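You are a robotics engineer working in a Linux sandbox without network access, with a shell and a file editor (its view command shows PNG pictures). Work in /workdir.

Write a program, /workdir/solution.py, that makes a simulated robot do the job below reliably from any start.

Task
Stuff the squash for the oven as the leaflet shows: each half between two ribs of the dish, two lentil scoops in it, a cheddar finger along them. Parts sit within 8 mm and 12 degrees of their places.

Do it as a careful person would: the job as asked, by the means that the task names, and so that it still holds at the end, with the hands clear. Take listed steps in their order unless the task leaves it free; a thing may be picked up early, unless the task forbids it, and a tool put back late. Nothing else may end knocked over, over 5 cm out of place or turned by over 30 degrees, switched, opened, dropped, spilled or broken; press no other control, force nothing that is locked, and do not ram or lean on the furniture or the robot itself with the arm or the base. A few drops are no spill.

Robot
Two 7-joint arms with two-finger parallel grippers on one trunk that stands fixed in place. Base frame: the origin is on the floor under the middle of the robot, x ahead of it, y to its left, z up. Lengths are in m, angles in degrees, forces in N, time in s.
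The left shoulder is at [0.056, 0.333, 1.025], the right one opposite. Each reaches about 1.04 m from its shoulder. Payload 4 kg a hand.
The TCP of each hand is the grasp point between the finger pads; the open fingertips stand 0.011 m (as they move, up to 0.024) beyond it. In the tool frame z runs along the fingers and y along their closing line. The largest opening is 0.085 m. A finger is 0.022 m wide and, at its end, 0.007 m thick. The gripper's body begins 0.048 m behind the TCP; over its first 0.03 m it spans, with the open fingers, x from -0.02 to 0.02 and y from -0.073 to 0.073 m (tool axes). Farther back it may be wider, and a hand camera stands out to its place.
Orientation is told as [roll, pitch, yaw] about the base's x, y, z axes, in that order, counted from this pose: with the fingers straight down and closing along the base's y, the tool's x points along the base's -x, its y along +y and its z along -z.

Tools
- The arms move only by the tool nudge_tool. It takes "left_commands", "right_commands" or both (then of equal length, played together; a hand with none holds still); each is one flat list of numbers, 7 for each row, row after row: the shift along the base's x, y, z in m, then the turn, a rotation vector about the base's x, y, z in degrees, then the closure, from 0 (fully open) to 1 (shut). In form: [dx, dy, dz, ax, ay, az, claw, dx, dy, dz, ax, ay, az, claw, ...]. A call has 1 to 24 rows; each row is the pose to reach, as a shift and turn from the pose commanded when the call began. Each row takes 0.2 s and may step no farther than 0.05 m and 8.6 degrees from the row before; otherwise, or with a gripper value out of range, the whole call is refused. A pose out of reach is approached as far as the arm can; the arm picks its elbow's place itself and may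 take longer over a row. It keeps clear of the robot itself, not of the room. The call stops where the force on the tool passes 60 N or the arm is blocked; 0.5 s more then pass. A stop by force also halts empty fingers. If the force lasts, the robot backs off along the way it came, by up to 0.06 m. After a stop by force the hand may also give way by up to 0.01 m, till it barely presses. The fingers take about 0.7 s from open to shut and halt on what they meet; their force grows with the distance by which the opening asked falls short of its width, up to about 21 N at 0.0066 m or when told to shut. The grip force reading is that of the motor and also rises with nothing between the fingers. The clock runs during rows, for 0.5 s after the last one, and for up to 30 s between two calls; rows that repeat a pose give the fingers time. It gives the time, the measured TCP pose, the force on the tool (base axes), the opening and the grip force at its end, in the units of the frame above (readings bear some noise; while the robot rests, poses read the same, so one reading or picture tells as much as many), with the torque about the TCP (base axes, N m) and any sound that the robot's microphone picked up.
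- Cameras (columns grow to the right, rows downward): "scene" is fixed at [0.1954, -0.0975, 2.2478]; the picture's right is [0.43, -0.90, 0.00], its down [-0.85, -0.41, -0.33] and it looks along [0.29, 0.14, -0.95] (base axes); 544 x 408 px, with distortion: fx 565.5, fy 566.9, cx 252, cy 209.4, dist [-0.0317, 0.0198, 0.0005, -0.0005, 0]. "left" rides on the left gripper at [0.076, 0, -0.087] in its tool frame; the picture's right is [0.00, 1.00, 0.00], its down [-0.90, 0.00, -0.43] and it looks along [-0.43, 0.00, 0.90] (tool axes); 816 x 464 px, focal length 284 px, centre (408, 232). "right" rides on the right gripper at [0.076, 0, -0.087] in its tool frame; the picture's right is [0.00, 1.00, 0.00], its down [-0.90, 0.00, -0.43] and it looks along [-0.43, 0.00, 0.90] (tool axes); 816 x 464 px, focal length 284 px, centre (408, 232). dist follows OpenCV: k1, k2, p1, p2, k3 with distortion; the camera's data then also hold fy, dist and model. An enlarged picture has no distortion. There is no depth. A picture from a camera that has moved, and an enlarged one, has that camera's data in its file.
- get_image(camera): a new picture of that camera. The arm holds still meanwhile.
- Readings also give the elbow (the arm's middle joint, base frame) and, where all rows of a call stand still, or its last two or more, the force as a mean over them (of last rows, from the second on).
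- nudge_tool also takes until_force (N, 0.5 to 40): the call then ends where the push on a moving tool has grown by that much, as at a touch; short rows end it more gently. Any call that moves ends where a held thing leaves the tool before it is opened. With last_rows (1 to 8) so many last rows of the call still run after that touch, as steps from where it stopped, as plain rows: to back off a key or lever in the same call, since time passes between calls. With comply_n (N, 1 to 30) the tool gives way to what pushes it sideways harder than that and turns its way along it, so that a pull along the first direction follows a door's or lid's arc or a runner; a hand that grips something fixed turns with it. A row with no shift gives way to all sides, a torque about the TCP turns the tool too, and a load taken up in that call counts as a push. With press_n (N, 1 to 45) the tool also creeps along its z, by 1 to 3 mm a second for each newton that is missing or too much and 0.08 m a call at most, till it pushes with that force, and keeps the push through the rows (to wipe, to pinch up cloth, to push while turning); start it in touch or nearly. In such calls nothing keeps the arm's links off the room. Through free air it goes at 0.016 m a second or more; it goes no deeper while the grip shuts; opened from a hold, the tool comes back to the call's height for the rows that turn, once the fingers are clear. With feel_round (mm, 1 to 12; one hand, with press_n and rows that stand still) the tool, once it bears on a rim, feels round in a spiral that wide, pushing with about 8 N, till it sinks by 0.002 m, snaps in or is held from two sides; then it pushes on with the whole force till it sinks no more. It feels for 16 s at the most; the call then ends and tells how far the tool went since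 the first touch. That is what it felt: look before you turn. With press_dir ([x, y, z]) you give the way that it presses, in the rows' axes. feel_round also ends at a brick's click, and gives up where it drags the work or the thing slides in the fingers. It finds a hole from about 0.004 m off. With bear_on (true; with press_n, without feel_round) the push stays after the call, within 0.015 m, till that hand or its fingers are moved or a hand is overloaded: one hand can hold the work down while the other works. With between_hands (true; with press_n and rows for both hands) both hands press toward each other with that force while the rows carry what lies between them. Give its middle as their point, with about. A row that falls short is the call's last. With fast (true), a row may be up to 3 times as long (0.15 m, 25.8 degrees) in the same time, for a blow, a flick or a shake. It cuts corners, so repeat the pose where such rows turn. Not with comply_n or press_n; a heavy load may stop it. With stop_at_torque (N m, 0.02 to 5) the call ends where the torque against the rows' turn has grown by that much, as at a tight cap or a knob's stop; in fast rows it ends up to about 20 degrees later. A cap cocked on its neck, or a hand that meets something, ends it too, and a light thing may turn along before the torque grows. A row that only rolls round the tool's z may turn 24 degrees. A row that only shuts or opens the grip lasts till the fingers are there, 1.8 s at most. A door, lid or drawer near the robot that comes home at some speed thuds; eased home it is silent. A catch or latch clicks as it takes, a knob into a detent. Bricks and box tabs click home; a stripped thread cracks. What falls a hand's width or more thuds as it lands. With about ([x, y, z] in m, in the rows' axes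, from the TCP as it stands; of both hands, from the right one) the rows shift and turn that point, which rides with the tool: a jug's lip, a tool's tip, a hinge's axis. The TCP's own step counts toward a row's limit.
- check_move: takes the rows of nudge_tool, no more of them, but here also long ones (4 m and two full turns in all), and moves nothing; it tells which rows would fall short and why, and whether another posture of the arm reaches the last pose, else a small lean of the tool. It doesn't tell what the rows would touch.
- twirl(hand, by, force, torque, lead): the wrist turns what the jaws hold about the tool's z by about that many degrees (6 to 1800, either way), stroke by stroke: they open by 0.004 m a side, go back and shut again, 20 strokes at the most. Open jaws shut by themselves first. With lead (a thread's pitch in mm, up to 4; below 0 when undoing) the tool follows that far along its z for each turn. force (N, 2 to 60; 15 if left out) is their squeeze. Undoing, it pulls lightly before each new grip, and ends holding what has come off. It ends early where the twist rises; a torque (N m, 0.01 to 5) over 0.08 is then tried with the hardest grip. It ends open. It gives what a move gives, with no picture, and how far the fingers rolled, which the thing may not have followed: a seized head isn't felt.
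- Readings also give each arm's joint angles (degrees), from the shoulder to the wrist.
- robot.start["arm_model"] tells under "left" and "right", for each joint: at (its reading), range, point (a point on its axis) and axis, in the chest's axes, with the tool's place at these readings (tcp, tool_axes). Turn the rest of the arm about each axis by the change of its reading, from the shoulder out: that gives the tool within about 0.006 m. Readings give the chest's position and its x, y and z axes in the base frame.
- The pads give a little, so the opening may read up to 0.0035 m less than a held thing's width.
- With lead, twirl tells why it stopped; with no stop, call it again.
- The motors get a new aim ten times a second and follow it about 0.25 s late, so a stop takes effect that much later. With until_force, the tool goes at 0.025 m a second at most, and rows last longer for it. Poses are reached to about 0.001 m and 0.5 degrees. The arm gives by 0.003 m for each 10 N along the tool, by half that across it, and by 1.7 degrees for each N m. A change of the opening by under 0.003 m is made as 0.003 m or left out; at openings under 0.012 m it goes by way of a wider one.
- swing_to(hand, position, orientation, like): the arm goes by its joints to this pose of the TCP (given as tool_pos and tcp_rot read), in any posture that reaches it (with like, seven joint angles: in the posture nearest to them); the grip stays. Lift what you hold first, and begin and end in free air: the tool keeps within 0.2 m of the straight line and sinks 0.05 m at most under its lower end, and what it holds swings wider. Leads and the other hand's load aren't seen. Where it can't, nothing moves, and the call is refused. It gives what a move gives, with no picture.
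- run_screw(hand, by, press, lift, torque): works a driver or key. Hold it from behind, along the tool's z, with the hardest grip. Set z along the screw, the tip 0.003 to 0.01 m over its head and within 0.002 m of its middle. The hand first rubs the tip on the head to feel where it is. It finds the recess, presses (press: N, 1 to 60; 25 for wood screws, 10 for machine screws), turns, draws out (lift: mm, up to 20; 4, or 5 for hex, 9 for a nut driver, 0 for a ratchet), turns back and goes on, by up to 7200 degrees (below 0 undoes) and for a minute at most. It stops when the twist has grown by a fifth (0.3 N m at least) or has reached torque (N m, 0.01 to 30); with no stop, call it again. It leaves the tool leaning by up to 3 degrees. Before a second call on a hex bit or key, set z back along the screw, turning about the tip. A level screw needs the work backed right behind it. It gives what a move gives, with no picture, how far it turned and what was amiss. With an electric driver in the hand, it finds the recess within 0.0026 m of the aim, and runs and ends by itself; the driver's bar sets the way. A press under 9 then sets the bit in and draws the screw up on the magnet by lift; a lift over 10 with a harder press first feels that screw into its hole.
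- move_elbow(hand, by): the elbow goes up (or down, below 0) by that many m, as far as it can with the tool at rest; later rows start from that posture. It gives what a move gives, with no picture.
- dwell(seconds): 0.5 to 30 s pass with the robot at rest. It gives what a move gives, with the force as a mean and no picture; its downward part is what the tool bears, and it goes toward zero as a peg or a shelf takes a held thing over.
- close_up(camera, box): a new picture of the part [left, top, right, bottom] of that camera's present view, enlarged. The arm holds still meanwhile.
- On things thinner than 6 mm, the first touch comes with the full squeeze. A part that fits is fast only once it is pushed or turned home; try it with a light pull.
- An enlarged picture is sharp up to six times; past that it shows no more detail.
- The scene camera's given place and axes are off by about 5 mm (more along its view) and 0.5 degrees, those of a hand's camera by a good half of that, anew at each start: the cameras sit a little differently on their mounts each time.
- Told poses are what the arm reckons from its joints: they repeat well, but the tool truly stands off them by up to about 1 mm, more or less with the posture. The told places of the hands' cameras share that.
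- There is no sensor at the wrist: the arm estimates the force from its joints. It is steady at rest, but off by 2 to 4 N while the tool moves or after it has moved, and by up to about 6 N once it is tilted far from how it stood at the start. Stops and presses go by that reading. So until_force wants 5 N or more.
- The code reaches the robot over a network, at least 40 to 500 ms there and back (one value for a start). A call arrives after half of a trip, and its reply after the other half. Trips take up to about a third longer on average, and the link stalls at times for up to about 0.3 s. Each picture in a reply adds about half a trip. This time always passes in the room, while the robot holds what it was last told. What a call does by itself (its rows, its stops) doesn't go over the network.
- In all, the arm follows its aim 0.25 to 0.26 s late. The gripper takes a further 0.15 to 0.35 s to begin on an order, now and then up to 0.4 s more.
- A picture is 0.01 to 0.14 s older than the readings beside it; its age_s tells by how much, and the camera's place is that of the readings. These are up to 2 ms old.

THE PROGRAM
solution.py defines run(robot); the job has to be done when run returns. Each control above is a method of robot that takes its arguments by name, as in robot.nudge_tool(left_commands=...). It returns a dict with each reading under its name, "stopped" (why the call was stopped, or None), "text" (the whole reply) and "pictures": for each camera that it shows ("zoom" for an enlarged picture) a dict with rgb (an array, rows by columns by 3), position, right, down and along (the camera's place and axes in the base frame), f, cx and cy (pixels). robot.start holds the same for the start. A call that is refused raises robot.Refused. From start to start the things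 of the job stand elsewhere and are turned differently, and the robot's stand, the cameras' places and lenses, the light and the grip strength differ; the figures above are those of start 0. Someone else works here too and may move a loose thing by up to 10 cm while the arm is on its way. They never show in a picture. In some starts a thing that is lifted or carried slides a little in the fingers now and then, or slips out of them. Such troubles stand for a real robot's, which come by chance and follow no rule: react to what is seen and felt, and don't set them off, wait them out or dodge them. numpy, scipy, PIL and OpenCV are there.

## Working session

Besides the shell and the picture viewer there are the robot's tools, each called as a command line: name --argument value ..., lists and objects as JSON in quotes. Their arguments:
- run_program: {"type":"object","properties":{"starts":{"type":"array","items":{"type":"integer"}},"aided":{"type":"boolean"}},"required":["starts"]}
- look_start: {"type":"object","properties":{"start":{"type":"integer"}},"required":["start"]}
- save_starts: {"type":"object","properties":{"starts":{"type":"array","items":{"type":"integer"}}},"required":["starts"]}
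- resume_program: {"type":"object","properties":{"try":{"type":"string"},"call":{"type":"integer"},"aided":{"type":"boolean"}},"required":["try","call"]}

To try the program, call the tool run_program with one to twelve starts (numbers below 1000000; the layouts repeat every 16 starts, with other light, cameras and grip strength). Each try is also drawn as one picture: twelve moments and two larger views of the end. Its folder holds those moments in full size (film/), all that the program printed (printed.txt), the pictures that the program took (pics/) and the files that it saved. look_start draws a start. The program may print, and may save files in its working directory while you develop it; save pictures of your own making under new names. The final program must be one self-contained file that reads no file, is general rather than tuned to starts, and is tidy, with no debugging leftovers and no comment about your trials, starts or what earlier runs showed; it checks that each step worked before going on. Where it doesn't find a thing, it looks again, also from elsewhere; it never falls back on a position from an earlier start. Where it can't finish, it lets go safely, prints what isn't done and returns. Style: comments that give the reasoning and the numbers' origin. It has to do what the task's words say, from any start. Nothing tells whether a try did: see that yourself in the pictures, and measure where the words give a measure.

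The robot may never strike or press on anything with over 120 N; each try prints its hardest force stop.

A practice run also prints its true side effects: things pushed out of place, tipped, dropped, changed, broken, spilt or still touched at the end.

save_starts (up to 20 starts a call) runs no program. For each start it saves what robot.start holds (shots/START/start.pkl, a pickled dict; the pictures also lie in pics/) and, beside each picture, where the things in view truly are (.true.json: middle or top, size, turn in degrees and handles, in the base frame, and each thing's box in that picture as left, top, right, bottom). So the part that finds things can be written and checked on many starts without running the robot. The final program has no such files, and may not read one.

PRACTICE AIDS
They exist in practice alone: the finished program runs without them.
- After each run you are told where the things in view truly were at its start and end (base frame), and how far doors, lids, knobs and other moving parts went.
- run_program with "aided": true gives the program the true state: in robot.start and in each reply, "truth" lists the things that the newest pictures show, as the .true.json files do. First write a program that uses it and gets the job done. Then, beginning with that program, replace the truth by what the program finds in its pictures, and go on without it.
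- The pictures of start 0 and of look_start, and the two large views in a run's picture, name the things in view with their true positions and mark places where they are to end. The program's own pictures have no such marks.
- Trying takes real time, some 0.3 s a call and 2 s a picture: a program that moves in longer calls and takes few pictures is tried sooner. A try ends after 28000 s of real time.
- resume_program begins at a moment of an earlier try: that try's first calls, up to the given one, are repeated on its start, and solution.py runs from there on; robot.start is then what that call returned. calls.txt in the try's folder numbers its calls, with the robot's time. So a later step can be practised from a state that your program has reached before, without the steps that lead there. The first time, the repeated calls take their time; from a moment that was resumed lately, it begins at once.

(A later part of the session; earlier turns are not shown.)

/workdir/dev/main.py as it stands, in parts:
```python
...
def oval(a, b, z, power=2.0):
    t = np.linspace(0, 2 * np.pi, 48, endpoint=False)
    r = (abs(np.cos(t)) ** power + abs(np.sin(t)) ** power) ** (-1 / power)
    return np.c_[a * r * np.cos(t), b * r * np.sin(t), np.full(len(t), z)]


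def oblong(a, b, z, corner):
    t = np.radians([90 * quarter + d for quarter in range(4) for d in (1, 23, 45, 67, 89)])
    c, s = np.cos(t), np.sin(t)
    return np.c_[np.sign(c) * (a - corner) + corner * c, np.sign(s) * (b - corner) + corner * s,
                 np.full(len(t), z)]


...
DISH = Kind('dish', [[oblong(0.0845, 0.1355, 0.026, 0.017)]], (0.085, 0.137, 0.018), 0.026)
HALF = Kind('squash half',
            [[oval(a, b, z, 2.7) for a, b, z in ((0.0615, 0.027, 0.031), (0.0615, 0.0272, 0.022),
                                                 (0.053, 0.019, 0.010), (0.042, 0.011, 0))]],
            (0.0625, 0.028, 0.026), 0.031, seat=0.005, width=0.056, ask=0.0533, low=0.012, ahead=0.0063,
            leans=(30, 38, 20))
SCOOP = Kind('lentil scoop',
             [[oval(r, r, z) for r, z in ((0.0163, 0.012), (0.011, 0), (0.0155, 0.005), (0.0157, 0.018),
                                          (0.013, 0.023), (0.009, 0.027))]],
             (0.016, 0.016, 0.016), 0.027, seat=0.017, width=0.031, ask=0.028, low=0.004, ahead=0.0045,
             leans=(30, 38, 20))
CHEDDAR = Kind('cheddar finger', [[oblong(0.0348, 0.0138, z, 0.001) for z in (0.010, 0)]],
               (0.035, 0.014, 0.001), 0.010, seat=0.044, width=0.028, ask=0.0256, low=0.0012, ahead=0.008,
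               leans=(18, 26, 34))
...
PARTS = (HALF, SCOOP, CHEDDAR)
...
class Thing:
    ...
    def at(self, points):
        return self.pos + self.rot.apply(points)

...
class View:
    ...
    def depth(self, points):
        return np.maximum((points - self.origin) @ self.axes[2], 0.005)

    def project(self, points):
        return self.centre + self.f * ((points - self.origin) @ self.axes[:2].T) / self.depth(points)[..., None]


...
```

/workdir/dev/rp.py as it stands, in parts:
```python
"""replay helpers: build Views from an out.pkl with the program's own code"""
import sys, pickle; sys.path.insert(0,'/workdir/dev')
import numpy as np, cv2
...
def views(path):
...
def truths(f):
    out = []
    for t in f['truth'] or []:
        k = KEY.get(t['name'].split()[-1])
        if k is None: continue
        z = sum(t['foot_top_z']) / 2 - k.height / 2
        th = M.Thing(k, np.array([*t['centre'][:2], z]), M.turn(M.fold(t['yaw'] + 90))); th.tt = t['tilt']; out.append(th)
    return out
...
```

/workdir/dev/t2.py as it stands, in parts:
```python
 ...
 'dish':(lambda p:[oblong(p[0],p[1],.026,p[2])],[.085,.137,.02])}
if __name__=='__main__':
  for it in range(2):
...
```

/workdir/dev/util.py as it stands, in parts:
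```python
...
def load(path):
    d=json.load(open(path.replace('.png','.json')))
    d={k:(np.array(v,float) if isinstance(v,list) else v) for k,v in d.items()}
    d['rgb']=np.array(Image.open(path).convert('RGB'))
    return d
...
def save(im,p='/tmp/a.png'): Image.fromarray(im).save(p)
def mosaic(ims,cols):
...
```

View /tmp/a.png

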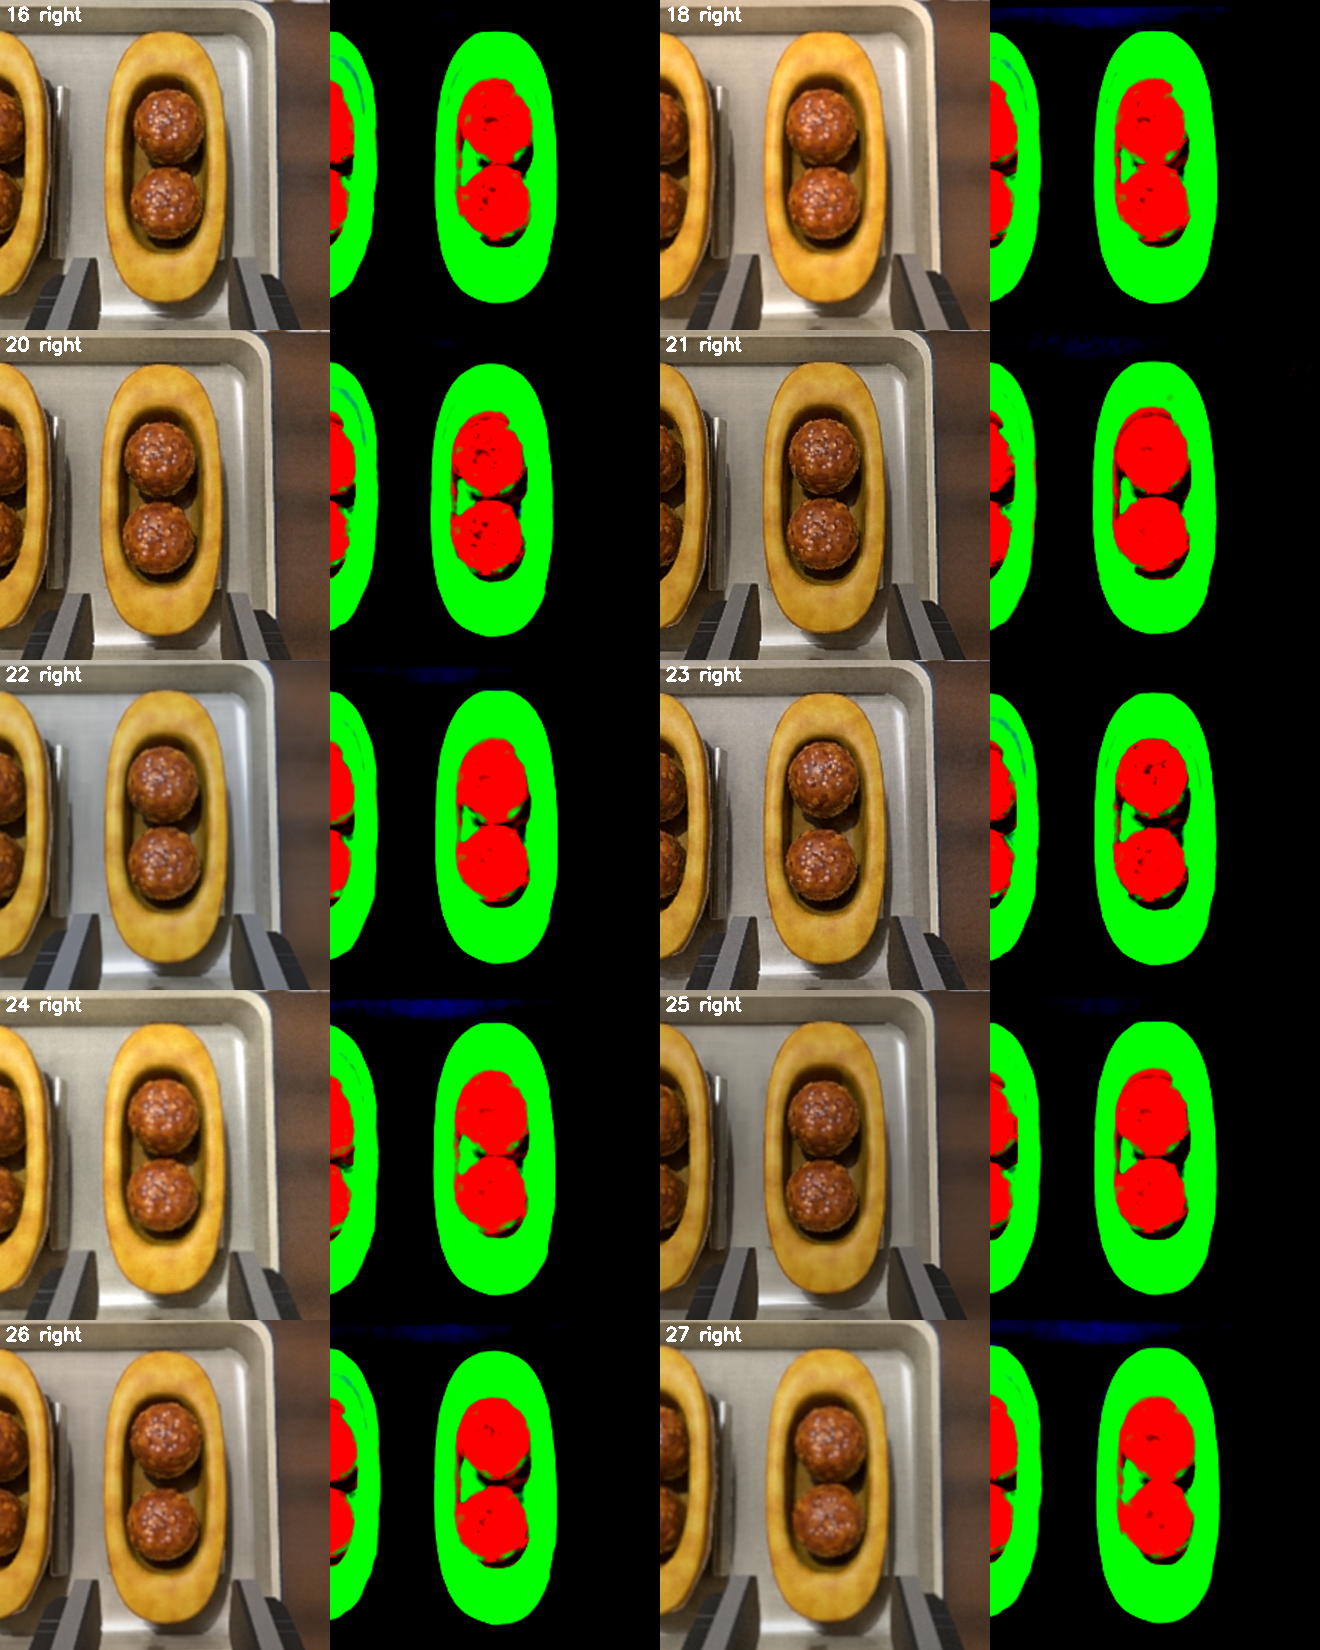

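```bash
cd /workdir && cat > dev/px.py <<'EOF'
import sys,glob; sys.path.insert(0,'/workdir/dev')
from rp import *
rng=np.random.default_rng(0)
D={}
def poly(v,pts,grow):
    m=np.zeros(v.clear.shape,np.uint8); cv2.fillConvexPoly(m,cv2.convexHull(np.round(v.project(pts)*16).astype(np.int32)),1,shift=4)
    k=int(round(abs(grow)*v.f/v.depth(pts).mean()))
    if k: m=(cv2.dilate if grow>0 else cv2.erode)(m,cv2.getStructuringElement(cv2.MORPH_ELLIPSE,(2*k+1,2*k+1)))
    return m>0
def body(t): return t.at(np.concatenate(t.kind.bodies[0]))
for path in sorted(glob.glob('/workdir/runs/01[34]_*/out.pkl')):
    F=views(path)
    for f in F[2::2]:
        v=f['mk'](); T=[t for t in truths(f) if t.tt<4 and (v.depth(t.pos[None])[0]>0.04)]
        grown={t:poly(v,body(t),0.003) for t in T}
        grip=cv2.erode(v.clear,np.ones((9,9)))>0.5
        def add(name,m):
            px=v.rgb[m&grip]
            if len(px): D.setdefault(name,[]).append(px[rng.choice(len(px),min(len(px),150),replace=False)])
        def cover(t,kinds): 
            m=np.zeros(v.clear.shape,bool)
            for o in T:
                if o is not t and o.kind in kinds: m|=grown[o]
            return m
        for t in T:
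            if t.kind is SCOOP:
                add('scoop_in' if t.pos[2]>0.77 else 'scoop',poly(v,body(t),-0.003)&~cover(t,[CHEDDAR]) if np.linalg.norm((t.pos-v.origin)[:2])<0.08 else np.zeros_like(grip))
            if t.kind is HALF:
                c=cover(t,[SCOOP,CHEDDAR]); hol=t.at(oval(0.041,0.02,0.031,2.5))
                add('hollow',poly(v,hol,-0.001)&~c); add('rim',poly(v,t.at(t.kind.bodies[0][0]),-0.002)&~poly(v,hol,0.002)&~c)
                add('halfside',poly(v,body(t),-0.002)&~poly(v,t.at(t.kind.bodies[0][0]),0.002)&~cover(t,PARTS)&(t.pos[2]<0.762))
            if t.kind is CHEDDAR:
                top=t.at(t.kind.bodies[0][0]); add('ctop',poly(v,top,-0.003)); add('cside',poly(v,body(t),-0.0015)&~poly(v,top,0.002))
            if t.kind is DISH:
                add('dishrim',poly(v,t.at(oblong(0.0845,0.1355,0.026,0.017)),-0.0015)&~poly(v,t.at(oblong(0.0845,0.1355,0.026,0.017)),-0.004)&~cover(t,PARTS))
                add('dish',poly(v,body(t),-0.006)&~cover(t,PARTS))
                bd=Thing(DISH,t.pos-[0.022,0,0],t.rot)
                add('board',poly(v,bd.at(oblong(0.11,0.39,0,0.02)),-0.003)&~cover(None,PARTS+(DISH,))&~poly(v,t.at(oblong(0.09,0.14,0,0.02)),0.002))
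D={k:np.concatenate(v) for k,v in D.items()}
pickle.dump(D,open('/tmp/px.pkl','wb')); print({k:len(v) for k,v in D.items()})
EOF
time python3 dev/px.py
cat > dev/px2.py <<'EOF'
import sys,pickle; sys.path.insert(0,'/workdir/dev')
from util import *
D=pickle.load(open('/tmp/px.pkl','rb'))
def plot(groups,fx,fy,xr,yr,label):
    W=420; im=np.zeros((W,W,3))
    for g,col in groups:
        p=np.concatenate([D[k] for k in g.split('+')]); r,gg,b=p.T
        H,_,_=np.histogram2d(fy(r,gg,b),fx(r,gg,b),bins=W//2,range=[yr,xr]); H=cv2.resize(H/len(p),(W,W),interpolation=0)[::-1]
        im+=np.clip(np.log1p(H*4e4)/4,0,1)[...,None]*col
    im=np.clip(im*255,0,255).astype(np.uint8)
    for x in np.arange(np.ceil(xr[0]*10),xr[1]*10): 
        c=int((x/10-xr[0])/(xr[1]-xr[0])*W); im[::3,c]=110; cv2.putText(im,'%.1f'%(x/10),(c+1,W-3),0,0.3,(255,255,255))
    for y in np.arange(np.ceil(yr[0]*10),yr[1]*10): 
        c=W-1-int((y/10-yr[0])/(yr[1]-yr[0])*W); im[c,::3]=110; cv2.putText(im,'%.1f'%(y/10),(1,c-2),0,0.3,(255,255,255))
    cv2.putText(im,label,(30,14),0,0.42,(255,255,255)); return im
hue=lambda r,g,b:(g-b)/np.maximum(r-b,0.02); sat=lambda r,g,b:(r-b)/np.maximum(r,0.02); R=lambda r,g,b:r; gr=lambda r,g,b:g/r
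if __name__=='__main__':
    ims=[]
    for gs in ([('scoop+scoop_in',(1,0,0)),('hollow',(0,1,0)),('board',(0,0.3,1))],[('ctop',(1,0,0)),('cside',(0,1,0)),('rim+hollow+halfside',(0,0.3,1))],[('dishrim',(1,0,0)),('dish',(0,1,0)),('board',(0,0.3,1))]):
        l=' '.join(g[0][:9] for g in gs)
        ims+=[plot(gs,hue,sat,(0,1.1),(0,1.05),'hue/sat '+l),plot(gs,hue,R,(0,1.1),(0,1.4),'hue/r'),plot(gs,sat,R,(0,1.1),(0,1.4),'sat/r')]
    save(mosaic(ims,3))
EOF
python3 dev/px2.py
```

```text
{'hollow': 213607, 'rim': 244950, 'halfside': 5331, 'ctop': 171302, 'cside': 103700, 'dishrim': 91950, 'dish': 91950, 'board': 94050, 'scoop': 20100, 'scoop_in': 48490}
real	0m34.835s
user	0m34.136s
sys	0m0.792s
```

View /tmp/a.png

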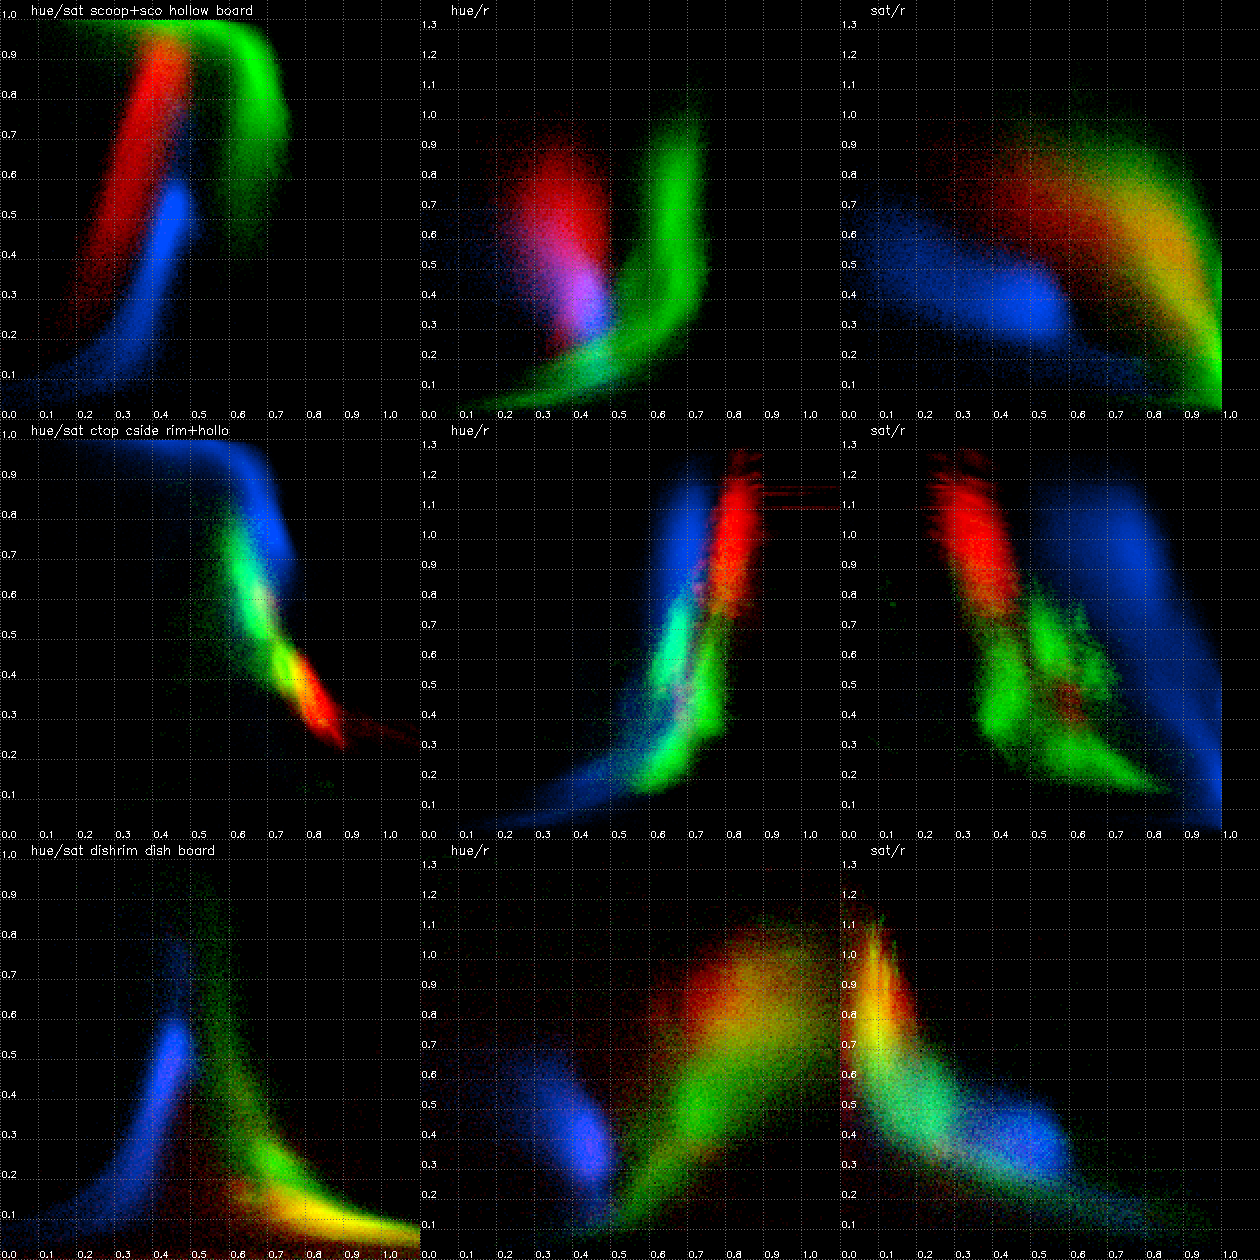

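```bash
cd /workdir && cat > dev/jl.py <<'EOF'
import sys,pickle,numpy as np
o=pickle.load(open(sys.argv[1]+'/out.pkl','rb')); a,b=int(sys.argv[2]),int(sys.argv[3])
for n in range(a,min(b+1,len(o))):
    r=o[n]
    if r['call']=='get_image': print(n,'pic',r['args']); continue
    if 'left_tool_pos' not in r: print(n,r['call'],r['text'][:200]); continue
    s='left' if 'left_commands' in r['args'] or r['args'].get('hand')=='left' else 'right'
    print(n,r['call'][:5],s,len(r['args'].get(s+'_commands',[]))//7,r[s+'_tool_pos'],r[s+'_tcp_rot'],'J',r[s+'_joint angles'],'E',np.round(r[s+'_elbow'],2),r[s+'_finger_gap'],r[s+'_finger_force'],(r['stopped'] or '')[:70])
EOF
python3 - <<'EOF'
import pickle
o=pickle.load(open('/workdir/runs/014_start23/out.pkl','rb'))
print(o[0]['arm_model']['right']['range'],o[0]['arm_model']['left']['range'])
EOF
python3 dev/jl.py runs/014_start23 186 200; grep -E "^(14[0-9]|15[0-9]|160) " runs/014_start23/log.txt | cut -c1-420; python3 dev/jl.py runs/014_start20 410 420
```

```text
[[-175.0, 175.0], [-126.0, 126.0], [-175.0, 175.0], [2.0, 145.0], [-175.0, 175.0], [-117.0, 117.0], [-175.0, 175.0]] [[-175.0, 175.0], [-126.0, 126.0], [-175.0, 175.0], [2.0, 145.0], [-175.0, 175.0], [-117.0, 117.0], [-175.0, 175.0]]
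186 pic {'camera': 'left'}
187 nudge left 2 [0.5902, 0.0004, 0.844] [0.0, 18.1, -178.8] J [61.9, 50.7, 45.8, 83.5, -34.6, 44.6, -12.0] E [0.22 0.04 1.29] 0.0279 9.5 
188 nudge left 4 [0.5901, 0.0004, 0.8332] [0.0, 18.1, -178.8] J [61.6, 51.5, 45.0, 84.0, -35.1, 43.2, -11.8] E [0.22 0.04 1.28] 0.0279 9.4 
189 pic {'camera': 'left'}
190 nudge left 3 [0.5901, 0.0004, 0.8332] [0.0, 18.1, -178.3] J [61.7, 51.6, 45.3, 83.9, -35.1, 43.4, -12.3] E [0.22 0.04 1.28] 0.0372 0.1 
191 nudge left 5 [0.5549, -0.0004, 0.8713] [0.0, 30.0, -179.4] J [75.7, 45.6, 51.8, 99.4, -33.5, 27.2, -14.8] E [0.14 0.04 1.32] 0.0372 0.1 
192 pic {'camera': 'left'}
193 nudge left 18 [0.4202, 0.5195, 1.0196] [-0.2, 20.2, -179.8] J [27.4, 7.0, 71.9, 112.6, -25.7, 52.7, 56.8] E [0.11 0.31 1.44] 0.0372 0.1 
194 nudge right 16 [0.4715, -0.3815, 0.9185] [0.5, 18.8, -122.5] J [127.8, -96.5, 42.6, 112.5, -101.8, -117.4, 175.5] E [ 0.32 -0.66  0.98] 0.0404 0.0 
195 nudge right 2 [0.4716, -0.3815, 0.9486] [0.6, 18.7, -122.6] J [127.5, -92.0, 42.1, 109.7, -105.1, -116.6, 175.2] E [ 0.32 -0.66  1.01] 0.0404 0.0 
196 nudge right 16 [0.4791, -0.0871, 0.9687] [-6.6, 28.5, 147.7] J [175.3, -51.1, 90.8, 106.9, -101.7, -92.8, 49.4] E [ 0.38 -0.34  1.29] 0.0848 0.0 
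197 pic {'camera': 'right'}
198 nudge right 10 [0.4146, -0.3375, 1.0181] [-6.6, 28.5, 147.8] J [123.9, -53.3, 52.1, 128.6, -112.2, -97.5, 65.8] E [ 0.25 -0.6   1.28] 0.0848 0.0 
199 pic {'camera': 'right'}
200 nudge right 10 [0.3893, -0.6073, 1.0773] [-0.7, 19.8, 149.9] J [85.2, -59.1, 54.6, 102.2, -114.8, -99.8, 128.6] E [ 0.04 -0.69  1.25] 0.0848 0.2 
141 222s grip 0.0296 5.6
144 227s base <half 592.8 -81.7 766.1 y0.1 t0 m1.00 s0.41 err 0.8 0.3 1.1 0.1>
144 227s held <scoop 609.9 -83.0 816.5 y0.0 t0 m0.00 s0.00 err -0.0 1.1 1.0> <scoop 610.3 -84.7 816.4 y0.0 t0 m0.53 s0.63 err 0.3 -0.7 0.9> free <scoop 609.0 -84.2 804.5 y0.0 t0 m0.85 s0.70 err -0.9 -0.2 -11.0> 0.0296 5.4
147 230s base <half 592.7 -82.7 766.1 y1.1 t0 m1.00 s0.28 err 0.7 -0.7 1.1 1.1>
147 230s held <scoop 610.6 -82.8 793.3 y-0.1 t0 m0.00 s0.00 err 0.6 -1.8 0.8> <scoop 610.0 -82.0 793.2 y-0.0 t0 m0.77 s0.62 err -0.0 -1.0 0.7> free <scoop 609.1 -82.3 783.8 y-0.0 t0 m0.71 s0.66 err -0.9 -1.2 -8.7> 0.0296 5.1
150 234s after <scoop 609.8 -86.7 778.1 y0.3 t0 m0.00 s0.00 err -5.2 -4.7 1.1> <half 592.2 -81.7 766.1 y0.0 t0 m1.00 s0.87 err 0.2 0.3 1.1 0.0> <scoop 615.8 -80.3 778.1 y-0.0 t0 m0.85 s1.00 err 0.8 1.7 1.1>
150 234s TROUBLE <scoop 660.7 -320.3 761.2 y0.0 t0 m0.87 s1.00 err 88.7 14.7 1.2>
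153 237s inspect <half 592.2 -82.7 766.0 y0.8 t0 m1.00 s1.00 err 0.2 -0.7 1.0 0.8> <half 591.4 79.6 766.1 y-0.2 t0 m1.00 s1.00 err -1.6 -2.4 1.1 -0.2> <half 592.6 -0.2 766.1 y0.3 t0 m1.00 s1.00 err -1.4 -0.2 1.1 0.3> <scoop 615.7 -82.6 778.1 y-0.0 t0 m0.98 s1.00 err 0.7 -0.6 1.1> <scoop 574.6 81.0 778.1 y0.0 t0 m0.97 s1.00 err -0.4 -1.0 1.1> <scoop 575.1 -0.9 778.1 y0.0 t0 m0.94 s1.00 err 0.1 -0.9 1.1> <scoop 612.6 8
158 247s survey <half 592.2 -82.7 766.0 y0.8 t0 m1.00 s1.00 err 0.2 -0.7 1.0 0.8> <half 591.4 79.6 766.1 y-0.2 t0 m1.00 s1.00 err -1.6 -2.4 1.1 -0.2> <half 592.6 -0.2 766.1 y0.3 t0 m1.00 s1.00 err -1.4 -0.2 1.1 0.3> <scoop 615.7 -82.6 778.1 y-0.0 t0 m0.98 s1.00 err 0.7 -0.6 1.1> <scoop 574.6 81.0 778.1 y0.0 t0 m0.97 s1.00 err -0.4 -1.0 1.1> <scoop 575.1 -0.9 778.1 y0.0 t0 m0.94 s1.00 err 0.1 -0.9 1.1> <scoop 612.6 81
410 nudge left 5 [0.6046, 0.1319, 0.8709] [0.3, 29.7, -179.2] J [-116.2, -50.9, -113.3, 104.1, -71.5, 36.8, 34.3] E [0.19 0.03 1.29] 0.0372 0.1 
411 pic {'camera': 'left'}
412 nudge left 6 [0.6039, 0.0494, 0.8896] [-0.4, 18.1, 180.0] J [-116.1, -56.6, -109.2, 82.2, -56.3, 60.7, 9.6] E [0.2  0.   1.25] 0.0425 0.0 
413 pic {'camera': 'left'}
414 nudge left 17 [0.4201, 0.5197, 1.0201] [0.0, 19.8, -179.9] J [-154.7, -17.8, -98.1, 109.0, -38.9, 61.7, 71.3] E [0.18 0.26 1.42] 0.0425 0.0 
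415 nudge right 20 [0.5775, -0.0364, 0.9106] [-0.1, 18.4, -179.2] J [175.3, -62.7, 96.2, 87.7, 80.7, 82.4, -81.6] E [ 0.43 -0.35  1.22] 0.0425 0.1 
416 nudge right 2 [0.5772, -0.0361, 0.9418] [-0.2, 18.6, -179.7] J [175.4, -60.9, 93.7, 85.3, 79.0, 85.5, -80.0] E [ 0.42 -0.35  1.23] 0.0425 0.1 
417 nudge right 4 [0.5395, -0.0368, 0.9316] [-0.1, 29.2, 179.8] J [175.4, -58.5, 93.8, 102.6, 89.0, 83.5, -98.7] E [ 0.42 -0.35  1.25] 0.0853 0.0 
418 pic {'camera': 'right'}
419 nudge right 10 [0.4766, -0.2871, 0.9821] [-0.2, 29.2, 179.8] J [127.7, -56.0, 65.4, 126.4, 78.1, 82.6, -83.5] E [ 0.28 -0.6   1.26] 0.0853 0.1 
420 pic {'camera': 'right'}
```

```bash
cd /workdir && cat > /tmp/a.py <<'EOF'
import sys,glob,pickle,numpy as np
for path in sorted(glob.glob('/workdir/runs/01[34]_*/out.pkl')):
    o=pickle.load(open(path,'rb'))
    for s in ('left','right'):
        J=np.array([r[s+'_joint angles'] for r in o[5:] if s+'_joint angles' in r])
        E=np.array([r[s+'_elbow'] for r in o[5:] if s+'_joint angles' in r])
        print(path[14:25],s[0],' '.join('%4.0f..%4.0f'%(a,b) for a,b in zip(J.min(0),J.max(0))),'elbow z %.2f'%E[:,2].min())
EOF
python3 /tmp/a.py
```

```text
013_start1/ l  -69..  64    4..  71  -35..  49   34.. 112  -21..  52   11..  65  -77..  91 elbow z 1.16
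013_start1/ r  -22..  62    4..  56  -28..  54   76.. 120  -45..  31   -1..  74  -61.. 118 elbow z 1.25
013_start3/ l  -50..  92    1..  60  -40..  83   82.. 132  -79..  59  -15..  64  -94.. 148 elbow z 1.23
013_start3/ r   -5..  82    2..  58   -9..  81   78.. 132  -62..  29  -15..  87  -60.. 131 elbow z 1.25
014_start16 l  -94..  36    4..  53  -67..  23   78.. 118  -18..  50    9..  50  -71..  48 elbow z 1.28
014_start16 r   16..  77    3..  77   -2..  79   29.. 112  -48..  28    3..  76  -59..  62 elbow z 1.12
014_start18 l  -70..  80  -14..  55  -36..  98   72.. 126  -48..  56    0..  59  -85.. 122 elbow z 1.27
014_start18 r   -8..  84    3..  64  -10..  82   71.. 126  -59..  28   -7..  84  -59.. 130 elbow z 1.21
014_start20 l -175.. -59  -66..   5 -142.. -24   78.. 125  -96..  -8   20..  79  -22.. 150 elbow z 1.19
014_start20 r   -5.. 175  -69..  70  -16.. 113   61.. 126  -78..  91  -15.. 100  -99..  84 elbow z 1.16
014_start21 l  -56..  56    4..  71  -24..  32   35.. 111  -19..  46    9..  63  -90..  49 elbow z 1.16
014_start21 r  -18..  60    4..  56  -31..  67   76.. 118  -56..  31    0..  83  -62.. 125 elbow z 1.26
014_start22 l  -68..  46    4..  65  -52..  22   50.. 114  -18..  50    9..  65 -105..  59 elbow z 1.21
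014_start22 r  -69..  47  -21..  56  -89..  12   68.. 118  -15..  31    1..  75  -59..  45 elbow z 1.26
014_start23 l  -43..  76    2..  53  -34..  72   82.. 132  -35..  58   -7..  53  -92.. 111 elbow z 1.28
014_start23 r   -8.. 175  -96..  58  -18.. 176   79.. 133 -116..  30 -117..  82  -60.. 176 elbow z 0.98
014_start24 l  -70..  83    4..  58  -36..  84   79.. 125  -72..  54   -0..  57  -82..  88 elbow z 1.24
014_start24 r    1..  76    3..  66   -9..  78   60.. 122  -53..  28   -6..  77  -59.. 125 elbow z 1.19
014_start25 l  -97..  76    4..  60  -73..  76   79.. 125  -46..  62   -0..  63  -86.. 108 elbow z 1.24
014_start25 r   -3..  78    3..  72  -15..  82   61.. 122  -55..  29   -7..  81  -75..  82 elbow z 1.15
014_start26 l -101..  68    4..  61  -82..  78   68.. 119  -60..  61    7..  64  -81.. 100 elbow z 1.24
014_start26 r   17..  77    3..  74    5..  82   48.. 116  -84..  28   10..  87  -58..  79 elbow z 1.14
014_start27 l  -18..  81  -28..  62  -23..  95   61.. 125  -20..  48   -5..  53  -88..  50 elbow z 1.22
014_start27 r  -24.. 168  -71..  52  -25.. 166   86.. 135  -72.. 110  -18..  94 -105..  80 elbow z 1.17
```

```bash
cd /workdir && python3 - <<'EOF'
import pickle,glob,numpy as np
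for p in sorted(glob.glob('shots/*/start.pkl'),key=lambda p:int(p.split('/')[1]))[:20]:
    s=pickle.load(open(p,'rb')); print(p.split('/')[1],s['left_tool_pos'],s['left_joint angles'],s['right_tool_pos'],s['right_joint angles'],s['chest position'])
m=s['arm_model']['right']
for k in m: print(k,np.round(m[k],3).tolist())
EOF
python3 dev/jl.py runs/014_start23 1 194 | grep -E "nudge right" | awk 'NR<12 || NR%6==0' | cut -c1-170
```

```text
0 [0.4421, 0.3164, 1.064] [-49.8, 39.7, -95.1, 90.2, 39.5, 93.0, 135.7] [0.4536, -0.594, 1.0693] [-11.3, 24.6, 36.5, 74.6, -14.3, 85.4, -133.6] [0.0001, -0.0, 1.0247]
1 [0.4286, 0.1654, 1.0813] [-3.3, 15.9, -36.5, 84.6, 9.4, 82.4, 146.5] [0.5396, -0.3194, 1.0026] [-33.6, 39.3, -64.4, 80.7, 35.3, 81.5, 149.5] [0.0, -0.0001, 1.0248]
2 [0.4263, 0.1726, 1.0855] [-0.5, 14.4, -31.0, 84.8, 7.5, 82.9, 149.4] [0.4969, -0.2202, 0.997] [-20.4, 32.0, -55.7, 87.3, 26.9, 75.1, 141.7] [-0.0002, -0.0001, 1.0249]
3 [0.5012, 0.2109, 1.0129] [-11.3, 27.2, -40.9, 84.3, 18.0, 75.1, 148.9] [0.4361, -0.1447, 1.1041] [1.6, 17.8, -34.9, 77.9, 10.0, 87.5, 144.4] [0.0, 0.0, 1.0248]
4 [0.4831, 0.2489, 1.0009] [-29.3, 32.5, -64.4, 90.5, 30.0, 76.1, 141.0] [0.445, -0.1165, 1.0598] [3.0, 22.5, -38.9, 81.1, 14.1, 81.3, 138.2] [-0.0001, 0.0001, 1.0248]
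5 [0.5068, 0.1965, 1.0449] [-5.9, 26.0, -35.7, 78.2, 15.1, 80.5, 150.5] [0.2778, -0.599, 1.0887] [-53.4, 4.9, -2.4, 93.6, 0.2, 81.6, -129.0] [-0.0002, 0.0001, 1.0248]
6 [0.4288, 0.1657, 1.0793] [-3.3, 16.1, -36.5, 84.8, 9.6, 82.2, 146.5] [0.4702, -0.2724, 1.0506] [-38.4, 35.2, -80.3, 86.7, 34.6, 87.1, 138.2] [-0.0, 0.0002, 1.0249]
7 [0.5284, 0.2864, 1.0013] [-33.1, 43.2, -74.1, 82.6, 41.4, 84.7, 139.8] [0.4332, -0.1546, 1.0952] [-5.7, 18.4, -43.5, 80.5, 12.6, 86.0, 142.7] [-0.0001, 0.0002, 1.0248]
8 [0.4616, 0.2874, 1.0308] [-16.0, 16.5, -28.9, 92.2, 8.3, 73.4, 165.7] [0.4347, -0.1503, 1.0665] [-2.6, 18.7, -39.3, 84.6, 11.9, 80.8, 142.9] [-0.0, -0.0, 1.0249]
9 [0.4225, 0.1819, 1.0713] [-5.0, 14.2, -34.9, 88.2, 8.2, 80.2, 149.5] [0.5206, -0.157, 1.0014] [-2.3, 32.2, -38.8, 78.4, 20.0, 76.4, 143.0] [0.0, -0.0, 1.0248]
10 [0.497, 0.2207, 1.0319] [-13.3, 25.7, -42.0, 83.1, 17.3, 77.8, 150.4] [0.5282, -0.1259, 1.0168] [3.2, 33.6, -36.6, 72.3, 19.5, 80.2, 141.6] [-0.0, 0.0001, 1.0249]
11 [0.4508, 0.0898, 1.0604] [16.9, 22.3, -22.1, 77.7, 8.3, 81.6, 141.3] [0.4546, -0.298, 1.0562] [-45.3, 35.5, -85.9, 89.1, 35.5, 88.3, 139.1] [0.0, 0.0001, 1.0248]
12 [0.4986, 0.2163, 1.0399] [-5.5, 23.3, -30.1, 81.6, 11.7, 78.2, 155.0] [0.4237, -0.1787, 1.0815] [-11.7, 16.3, -45.7, 86.0, 11.7, 82.5, 145.7] [0.0001, 0.0001, 1.0248]
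13 [0.4877, 0.2385, 1.0692] [-8.4, 20.3, -29.9, 80.2, 10.1, 82.3, 158.9] [0.4474, -0.1066, 1.0498] [8.6, 22.4, -31.8, 81.3, 11.8, 79.6, 139.4] [-0.0001, -0.0, 1.0248]
14 [0.4762, 0.2618, 1.0735] [-32.7, 28.4, -67.9, 82.1, 26.3, 86.7, 145.9] [0.5318, -0.1118, 1.0021] [7.5, 34.1, -31.1, 72.4, 17.2, 78.0, 142.2] [-0.0001, 0.0001, 1.0248]
15 [0.4337, 0.153, 1.0514] [8.1, 16.4, -23.0, 87.6, 6.5, 77.3, 148.4] [0.4728, -0.2682, 1.0323] [-36.1, 32.6, -73.0, 88.8, 31.3, 81.9, 141.1] [0.0, 0.0, 1.0248]
at [-36.06, 32.6, -72.97, 88.79, 31.34, 81.89, 141.13]
range [[-175.0, 175.0], [-126.0, 126.0], [-175.0, 175.0], [2.0, 145.0], [-175.0, 175.0], [-117.0, 117.0], [-175.0, 175.0]]
point [[0.06, -0.33, -0.128], [0.057, -0.334, 0.0], [0.145, -0.406, 0.177], [0.233, -0.468, 0.358], [0.391, -0.334, 0.332], [0.473, -0.269, 0.317], [0.473, -0.268, 0.15]]
axis [[0.0, 0.0, 1.0], [0.589, 0.808, 0.0], [-0.436, 0.317, -0.842], [-0.479, 0.711, 0.515], [-0.771, -0.621, 0.14], [-0.627, 0.779, 0.0], [-0.001, -0.001, 1.0]]
1 nudge right 24 [0.4265, -0.1696, 1.0797] [0.1, -0.2, -154.6] J [9.8, 13.4, -17.8, 85.6, 4.2, 81.8, -2.4] E [ 0.16 -0.32  1.43] 0.0852 0.0 
2 nudge right 5 [0.4265, -0.1696, 1.0797] [0.0, -0.2, 180.0] J [12.6, 13.1, -13.9, 85.7, 3.1, 81.8, -26.7] E [ 0.15 -0.32  1.44] 0.0852 0.0 
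6 nudge right 7 [0.4401, -0.1203, 1.0497] [0.2, 30.0, -179.9] J [25.6, 3.5, -18.2, 110.5, 29.7, 47.4, -60.2] E [ 0.08 -0.32  1.44] 0.0852 0.0 
8 nudge right 14 [0.4202, -0.5202, 1.0201] [0.2, 20.2, -179.8] J [-6.2, 4.1, 33.3, 111.7, -19.2, 50.4, 49.6] E [ 0.09 -0.34  1.44] 0.0852 0.1 
18 nudge right 10 [0.4457, -0.2495, 0.9606] [0.0, 30.2, 179.9] J [19.8, 2.2, 0.8, 131.4, 28.8, 19.8, -44.0] E [ 0.08 -0.33  1.45] 0.0852 0.0 
20 nudge right 10 [0.4203, -0.5203, 1.0202] [-0.1, 20.1, 179.9] J [-8.3, 4.2, 31.2, 111.5, -19.3, 50.6, 49.5] E [ 0.09 -0.34  1.44] 0.0852 0.2 
73 nudge right 14 [0.6052, -0.1959, 0.861] [0.0, 29.8, -179.9] J [35.8, 33.5, 24.3, 111.5, -24.8, 9.5, 5.0] E [ 0.25 -0.2   1.37] 0.0452 0.0 
75 nudge right 5 [0.6405, -0.1952, 0.8265] [0.1, 29.8, -179.9] J [30.5, 40.0, 19.5, 106.1, -25.6, 7.7, 6.1] E [ 0.3  -0.2   1.35] 0.0452 0.0 
77 nudge right 2 [0.6406, -0.1952, 0.8264] [0.0, 29.8, -179.9] J [30.5, 40.0, 19.5, 106.1, -25.6, 7.6, 6.1] E [ 0.3  -0.2   1.35] 0.0452 0.0 
78 nudge right 9 [0.6404, -0.1949, 0.7914] [0.0, 29.8, -179.9] J [27.5, 43.7, 15.1, 106.8, -25.9, 2.2, 6.6] E [ 0.32 -0.2   1.33] 0.0452 0.0 
79 nudge right 3 [0.6403, -0.1948, 0.7913] [0.0, 29.8, -179.9] J [27.5, 43.7, 15.0, 106.8, -25.9, 2.1, 6.6] E [ 0.32 -0.2   1.33] 0.0304 5.8 
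80 nudge right 5 [0.6402, -0.1953, 0.8386] [0.0, 29.8, -179.9] J [31.5, 38.7, 20.9, 105.8, -24.9, 9.5, 5.5] E [ 0.29 -0.2   1.35] 0.0304 5.9 
88 nudge right 6 [0.5726, 0.0848, 0.8714] [0.0, 29.7, 179.5] J [74.7, 51.7, 48.5, 82.7, -24.8, 36.8, -30.0] E [ 0.16 -0.01  1.28] 0.04 0.1 
97 nudge right 6 [0.5654, -0.1951, 0.8466] [0.0, 30.0, -179.8] J [36.2, 31.8, 21.2, 119.2, -21.6, 2.5, 0.8] E [ 0.24 -0.2   1.38] 0.0304 7.1 
107 nudge right 4 [0.6405, -0.2654, 0.8261] [0.1, 29.8, -179.9] J [15.4, 37.9, 10.0, 109.0, -21.5, 4.2, 12.1] E [ 0.31 -0.27  1.36] 0.0449 0.0 
115 nudge right 6 [0.6048, 0.0019, 0.823] [-0.1, 30.2, -179.6] J [63.8, 50.2, 40.0, 93.5, -28.6, 21.6, -17.0] E [ 0.21 -0.04  1.29] 0.0304 7.9 
125 nudge right 9 [0.5511, -0.2769, 0.7906] [0.0, 29.9, -180.0] J [9.8, 37.0, 1.4, 126.9, -15.2, -13.9, 6.8] E [ 0.31 -0.29  1.36] 0.0449 0.0 
133 nudge right 6 [0.5331, 0.0003, 0.8711] [0.2, 30.0, -179.6] J [76.1, 42.4, 47.6, 102.7, -24.8, 23.8, -22.2] E [ 0.14 -0.05  1.33] 0.0396 0.0 
142 nudge right 6 [0.6539, -0.3198, 0.8466] [0.1, 30.0, -179.9] J [5.3, 36.2, 5.9, 106.6, -20.2, 7.9, 17.9] E [ 0.31 -0.31  1.36] 0.0296 5.3 
151 nudge right 2 [0.569, -0.0806, 0.9017] [-0.1, 29.9, -179.1] J [64.0, 34.7, 43.7, 106.1, -23.5, 21.8, -10.6] E [ 0.17 -0.12  1.37] 0.04 0.0 
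164 nudge right 2 [0.5652, -0.335, 0.8259] [0.0, 30.0, 179.9] J [172.5, -32.1, 176.4, 124.3, 5.3, -6.2, -0.5] E [ 0.28 -0.34  1.38] 0.0452 0.0 
171 nudge right 6 [0.5687, -0.0794, 0.8231] [-0.1, 29.9, 179.8] J [171.8, -64.8, 106.8, 110.0, -78.2, -72.0, 74.6] E [ 0.44 -0.37  1.21] 0.0304 8.6 Traceback (most recent call last):
  File "<stdin>", line 5, in <module>
    return _wrapfunc(a, 'round', decimals=decimals, out=out)
    return _wrapit(obj, method, *args, **kwds)
    result = getattr(arr, method)(*args, **kwds)
numpy._core._exceptions._UFuncOutputCastingError: Cannot cast ufunc 'multiply' output from dtype('float64') to dtype('bool') with casting rule 'same_kind'
```

```bash
cd /workdir && cat > dev/gf.py <<'EOF'
import sys,glob,pickle,numpy as np
for path in sorted(glob.glob('/workdir/runs/%s_*/out.pkl'%sys.argv[1])):
    o=pickle.load(open(path,'rb')); seqs=[]; cur=None
    for r in o:
        for s in ('left','right'):
            c=r['args'].get(s+'_commands')
            if not c: continue
            ask=0.085*(1-c[-1]); k='H' if 0.052<ask<0.0545 else 'S' if 0.0272<ask<0.029 else 'C' if 0.024<ask<0.0265 else None
            if k:
                if cur is None: cur=[k,[],[]]; seqs.append(cur)
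                cur[1].append(r[s+'_finger_force']); cur[2].append(r[s+'_finger_gap'])
            else: cur=None
    print(path.split('/')[-2][4:],' '.join('%s%.0f:%.1f/%.1f'%(k,g[0]*1e4,f[0],max(f)) for k,f,g in seqs[:13]))
EOF
python3 dev/gf.py 014; python3 dev/jl.py runs/014_start23 176 190 | cut -d' ' -f1-4,23-
```

```text
start16 H560:8.2/9.1 H560:6.7/7.0 H560:7.3/7.6 S300:4.6/4.9 S308:5.9/5.9 S276:0.0/0.0 S284:0.0/0.0 S304:5.1/5.6 S304:7.0/7.0 S304:7.5/7.6 S304:7.2/7.6 S276:0.1/0.1 S284:0.1/0.1
start18 H560:5.7/6.6 H560:5.6/5.7 H560:5.5/6.1 S307:4.9/5.1 S304:4.6/5.0 S307:6.3/6.3 S307:6.0/6.0 S307:5.8/5.8 S307:6.1/6.1 C281:4.9/5.3 C281:4.7/4.7 C281:5.2/5.7
start20 H560:10.1/10.8 H560:10.4/10.4 H560:10.1/10.7 H560:10.1/10.7 S305:8.0/8.5 S305:7.7/8.6 H560:10.5/10.8 S300:9.5/10.2 S305:10.1/10.1 S305:9.4/9.6 S300:10.5/10.5 C280:7.0/7.0 C280:7.2/7.5
start21 H560:6.5/6.8 H560:6.7/7.2 H560:5.9/6.8 S307:5.7/6.0 S304:6.4/6.4 S307:5.5/5.5 S304:6.2/6.2 S304:6.3/6.3 S307:5.9/6.0 C281:4.4/4.8 C281:3.5/4.3 C281:4.1/4.7
start22 H560:10.0/10.6 H560:10.2/10.5 H560:9.8/10.7 S304:9.5/9.5 S304:9.1/9.8 S304:7.2/8.1 S304:6.8/7.2 S304:7.1/7.4 S304:7.0/7.4 C280:6.4/9.3
start23 H560:10.4/11.5 H560:11.0/11.0 H560:10.5/11.1 S304:5.8/6.0 S304:6.6/7.2 S304:7.6/7.9 S304:7.8/7.8 S296:5.6/5.6 S304:8.9/8.9 C279:10.0/10.0
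start24 H560:10.2/10.2 H560:8.8/8.9 H560:8.4/9.3 S304:6.9/7.3 S304:8.1/8.7 S304:9.0/9.0 S300:9.2/9.2 S304:7.2/7.2 S304:8.4/8.4 C279:8.0/8.0 C276:8.0/8.2 C279:8.8/9.1 C276:7.6/8.0
start25 H560:12.3/12.3 H560:11.6/12.3 H560:12.0/12.1 S304:6.2/6.4 S299:7.0/7.3 S299:9.2/9.3 S304:6.4/7.1 S304:7.0/7.5 S304:8.0/8.5 C281:7.6/7.6 C281:7.3/7.6 C281:7.5/8.2 C281:7.6/8.0
start26 H560:6.4/6.9 H560:6.8/6.8 H560:5.9/7.2 S304:6.4/6.7 S304:6.8/7.5 S307:5.7/6.0 S304:7.6/7.6 S304:5.9/6.0 S307:5.9/5.9 C281:6.4/6.4 C281:5.9/6.2 C281:6.3/6.3 C281:6.3/6.4
start27 H560:9.8/10.3 H560:9.6/10.1 H560:9.2/10.3 S305:8.1/8.7 S305:8.3/8.6 S285:0.1/0.1 S305:6.7/7.3 S305:6.7/6.7 S275:0.1/0.1 S285:0.1/0.1 S275:0.1/0.1 S285:0.1/0.1 S275:0.1/0.1
176 nudge right 16  1.21] 0.0404 0.0 
177 nudge left 16 0.042 0.0 
178 pic {'camera': 'left'}
179 nudge left 5 0.042 0.1 
180 pic {'camera': 'left'}
181 nudge left 2 0.042 0.0 
182 nudge left 6 0.042 0.0 
183 nudge left 3 0.0279 10.0 
184 nudge left 6 1.37] 0.0279 9.5 
185 nudge left 15 0.0279 9.0 
186 pic {'camera': 'left'}
187 nudge left 2 0.0279 9.5 
188 nudge left 4 0.0279 9.4 
189 pic {'camera': 'left'}
190 nudge left 3 0.0372 0.1 
```

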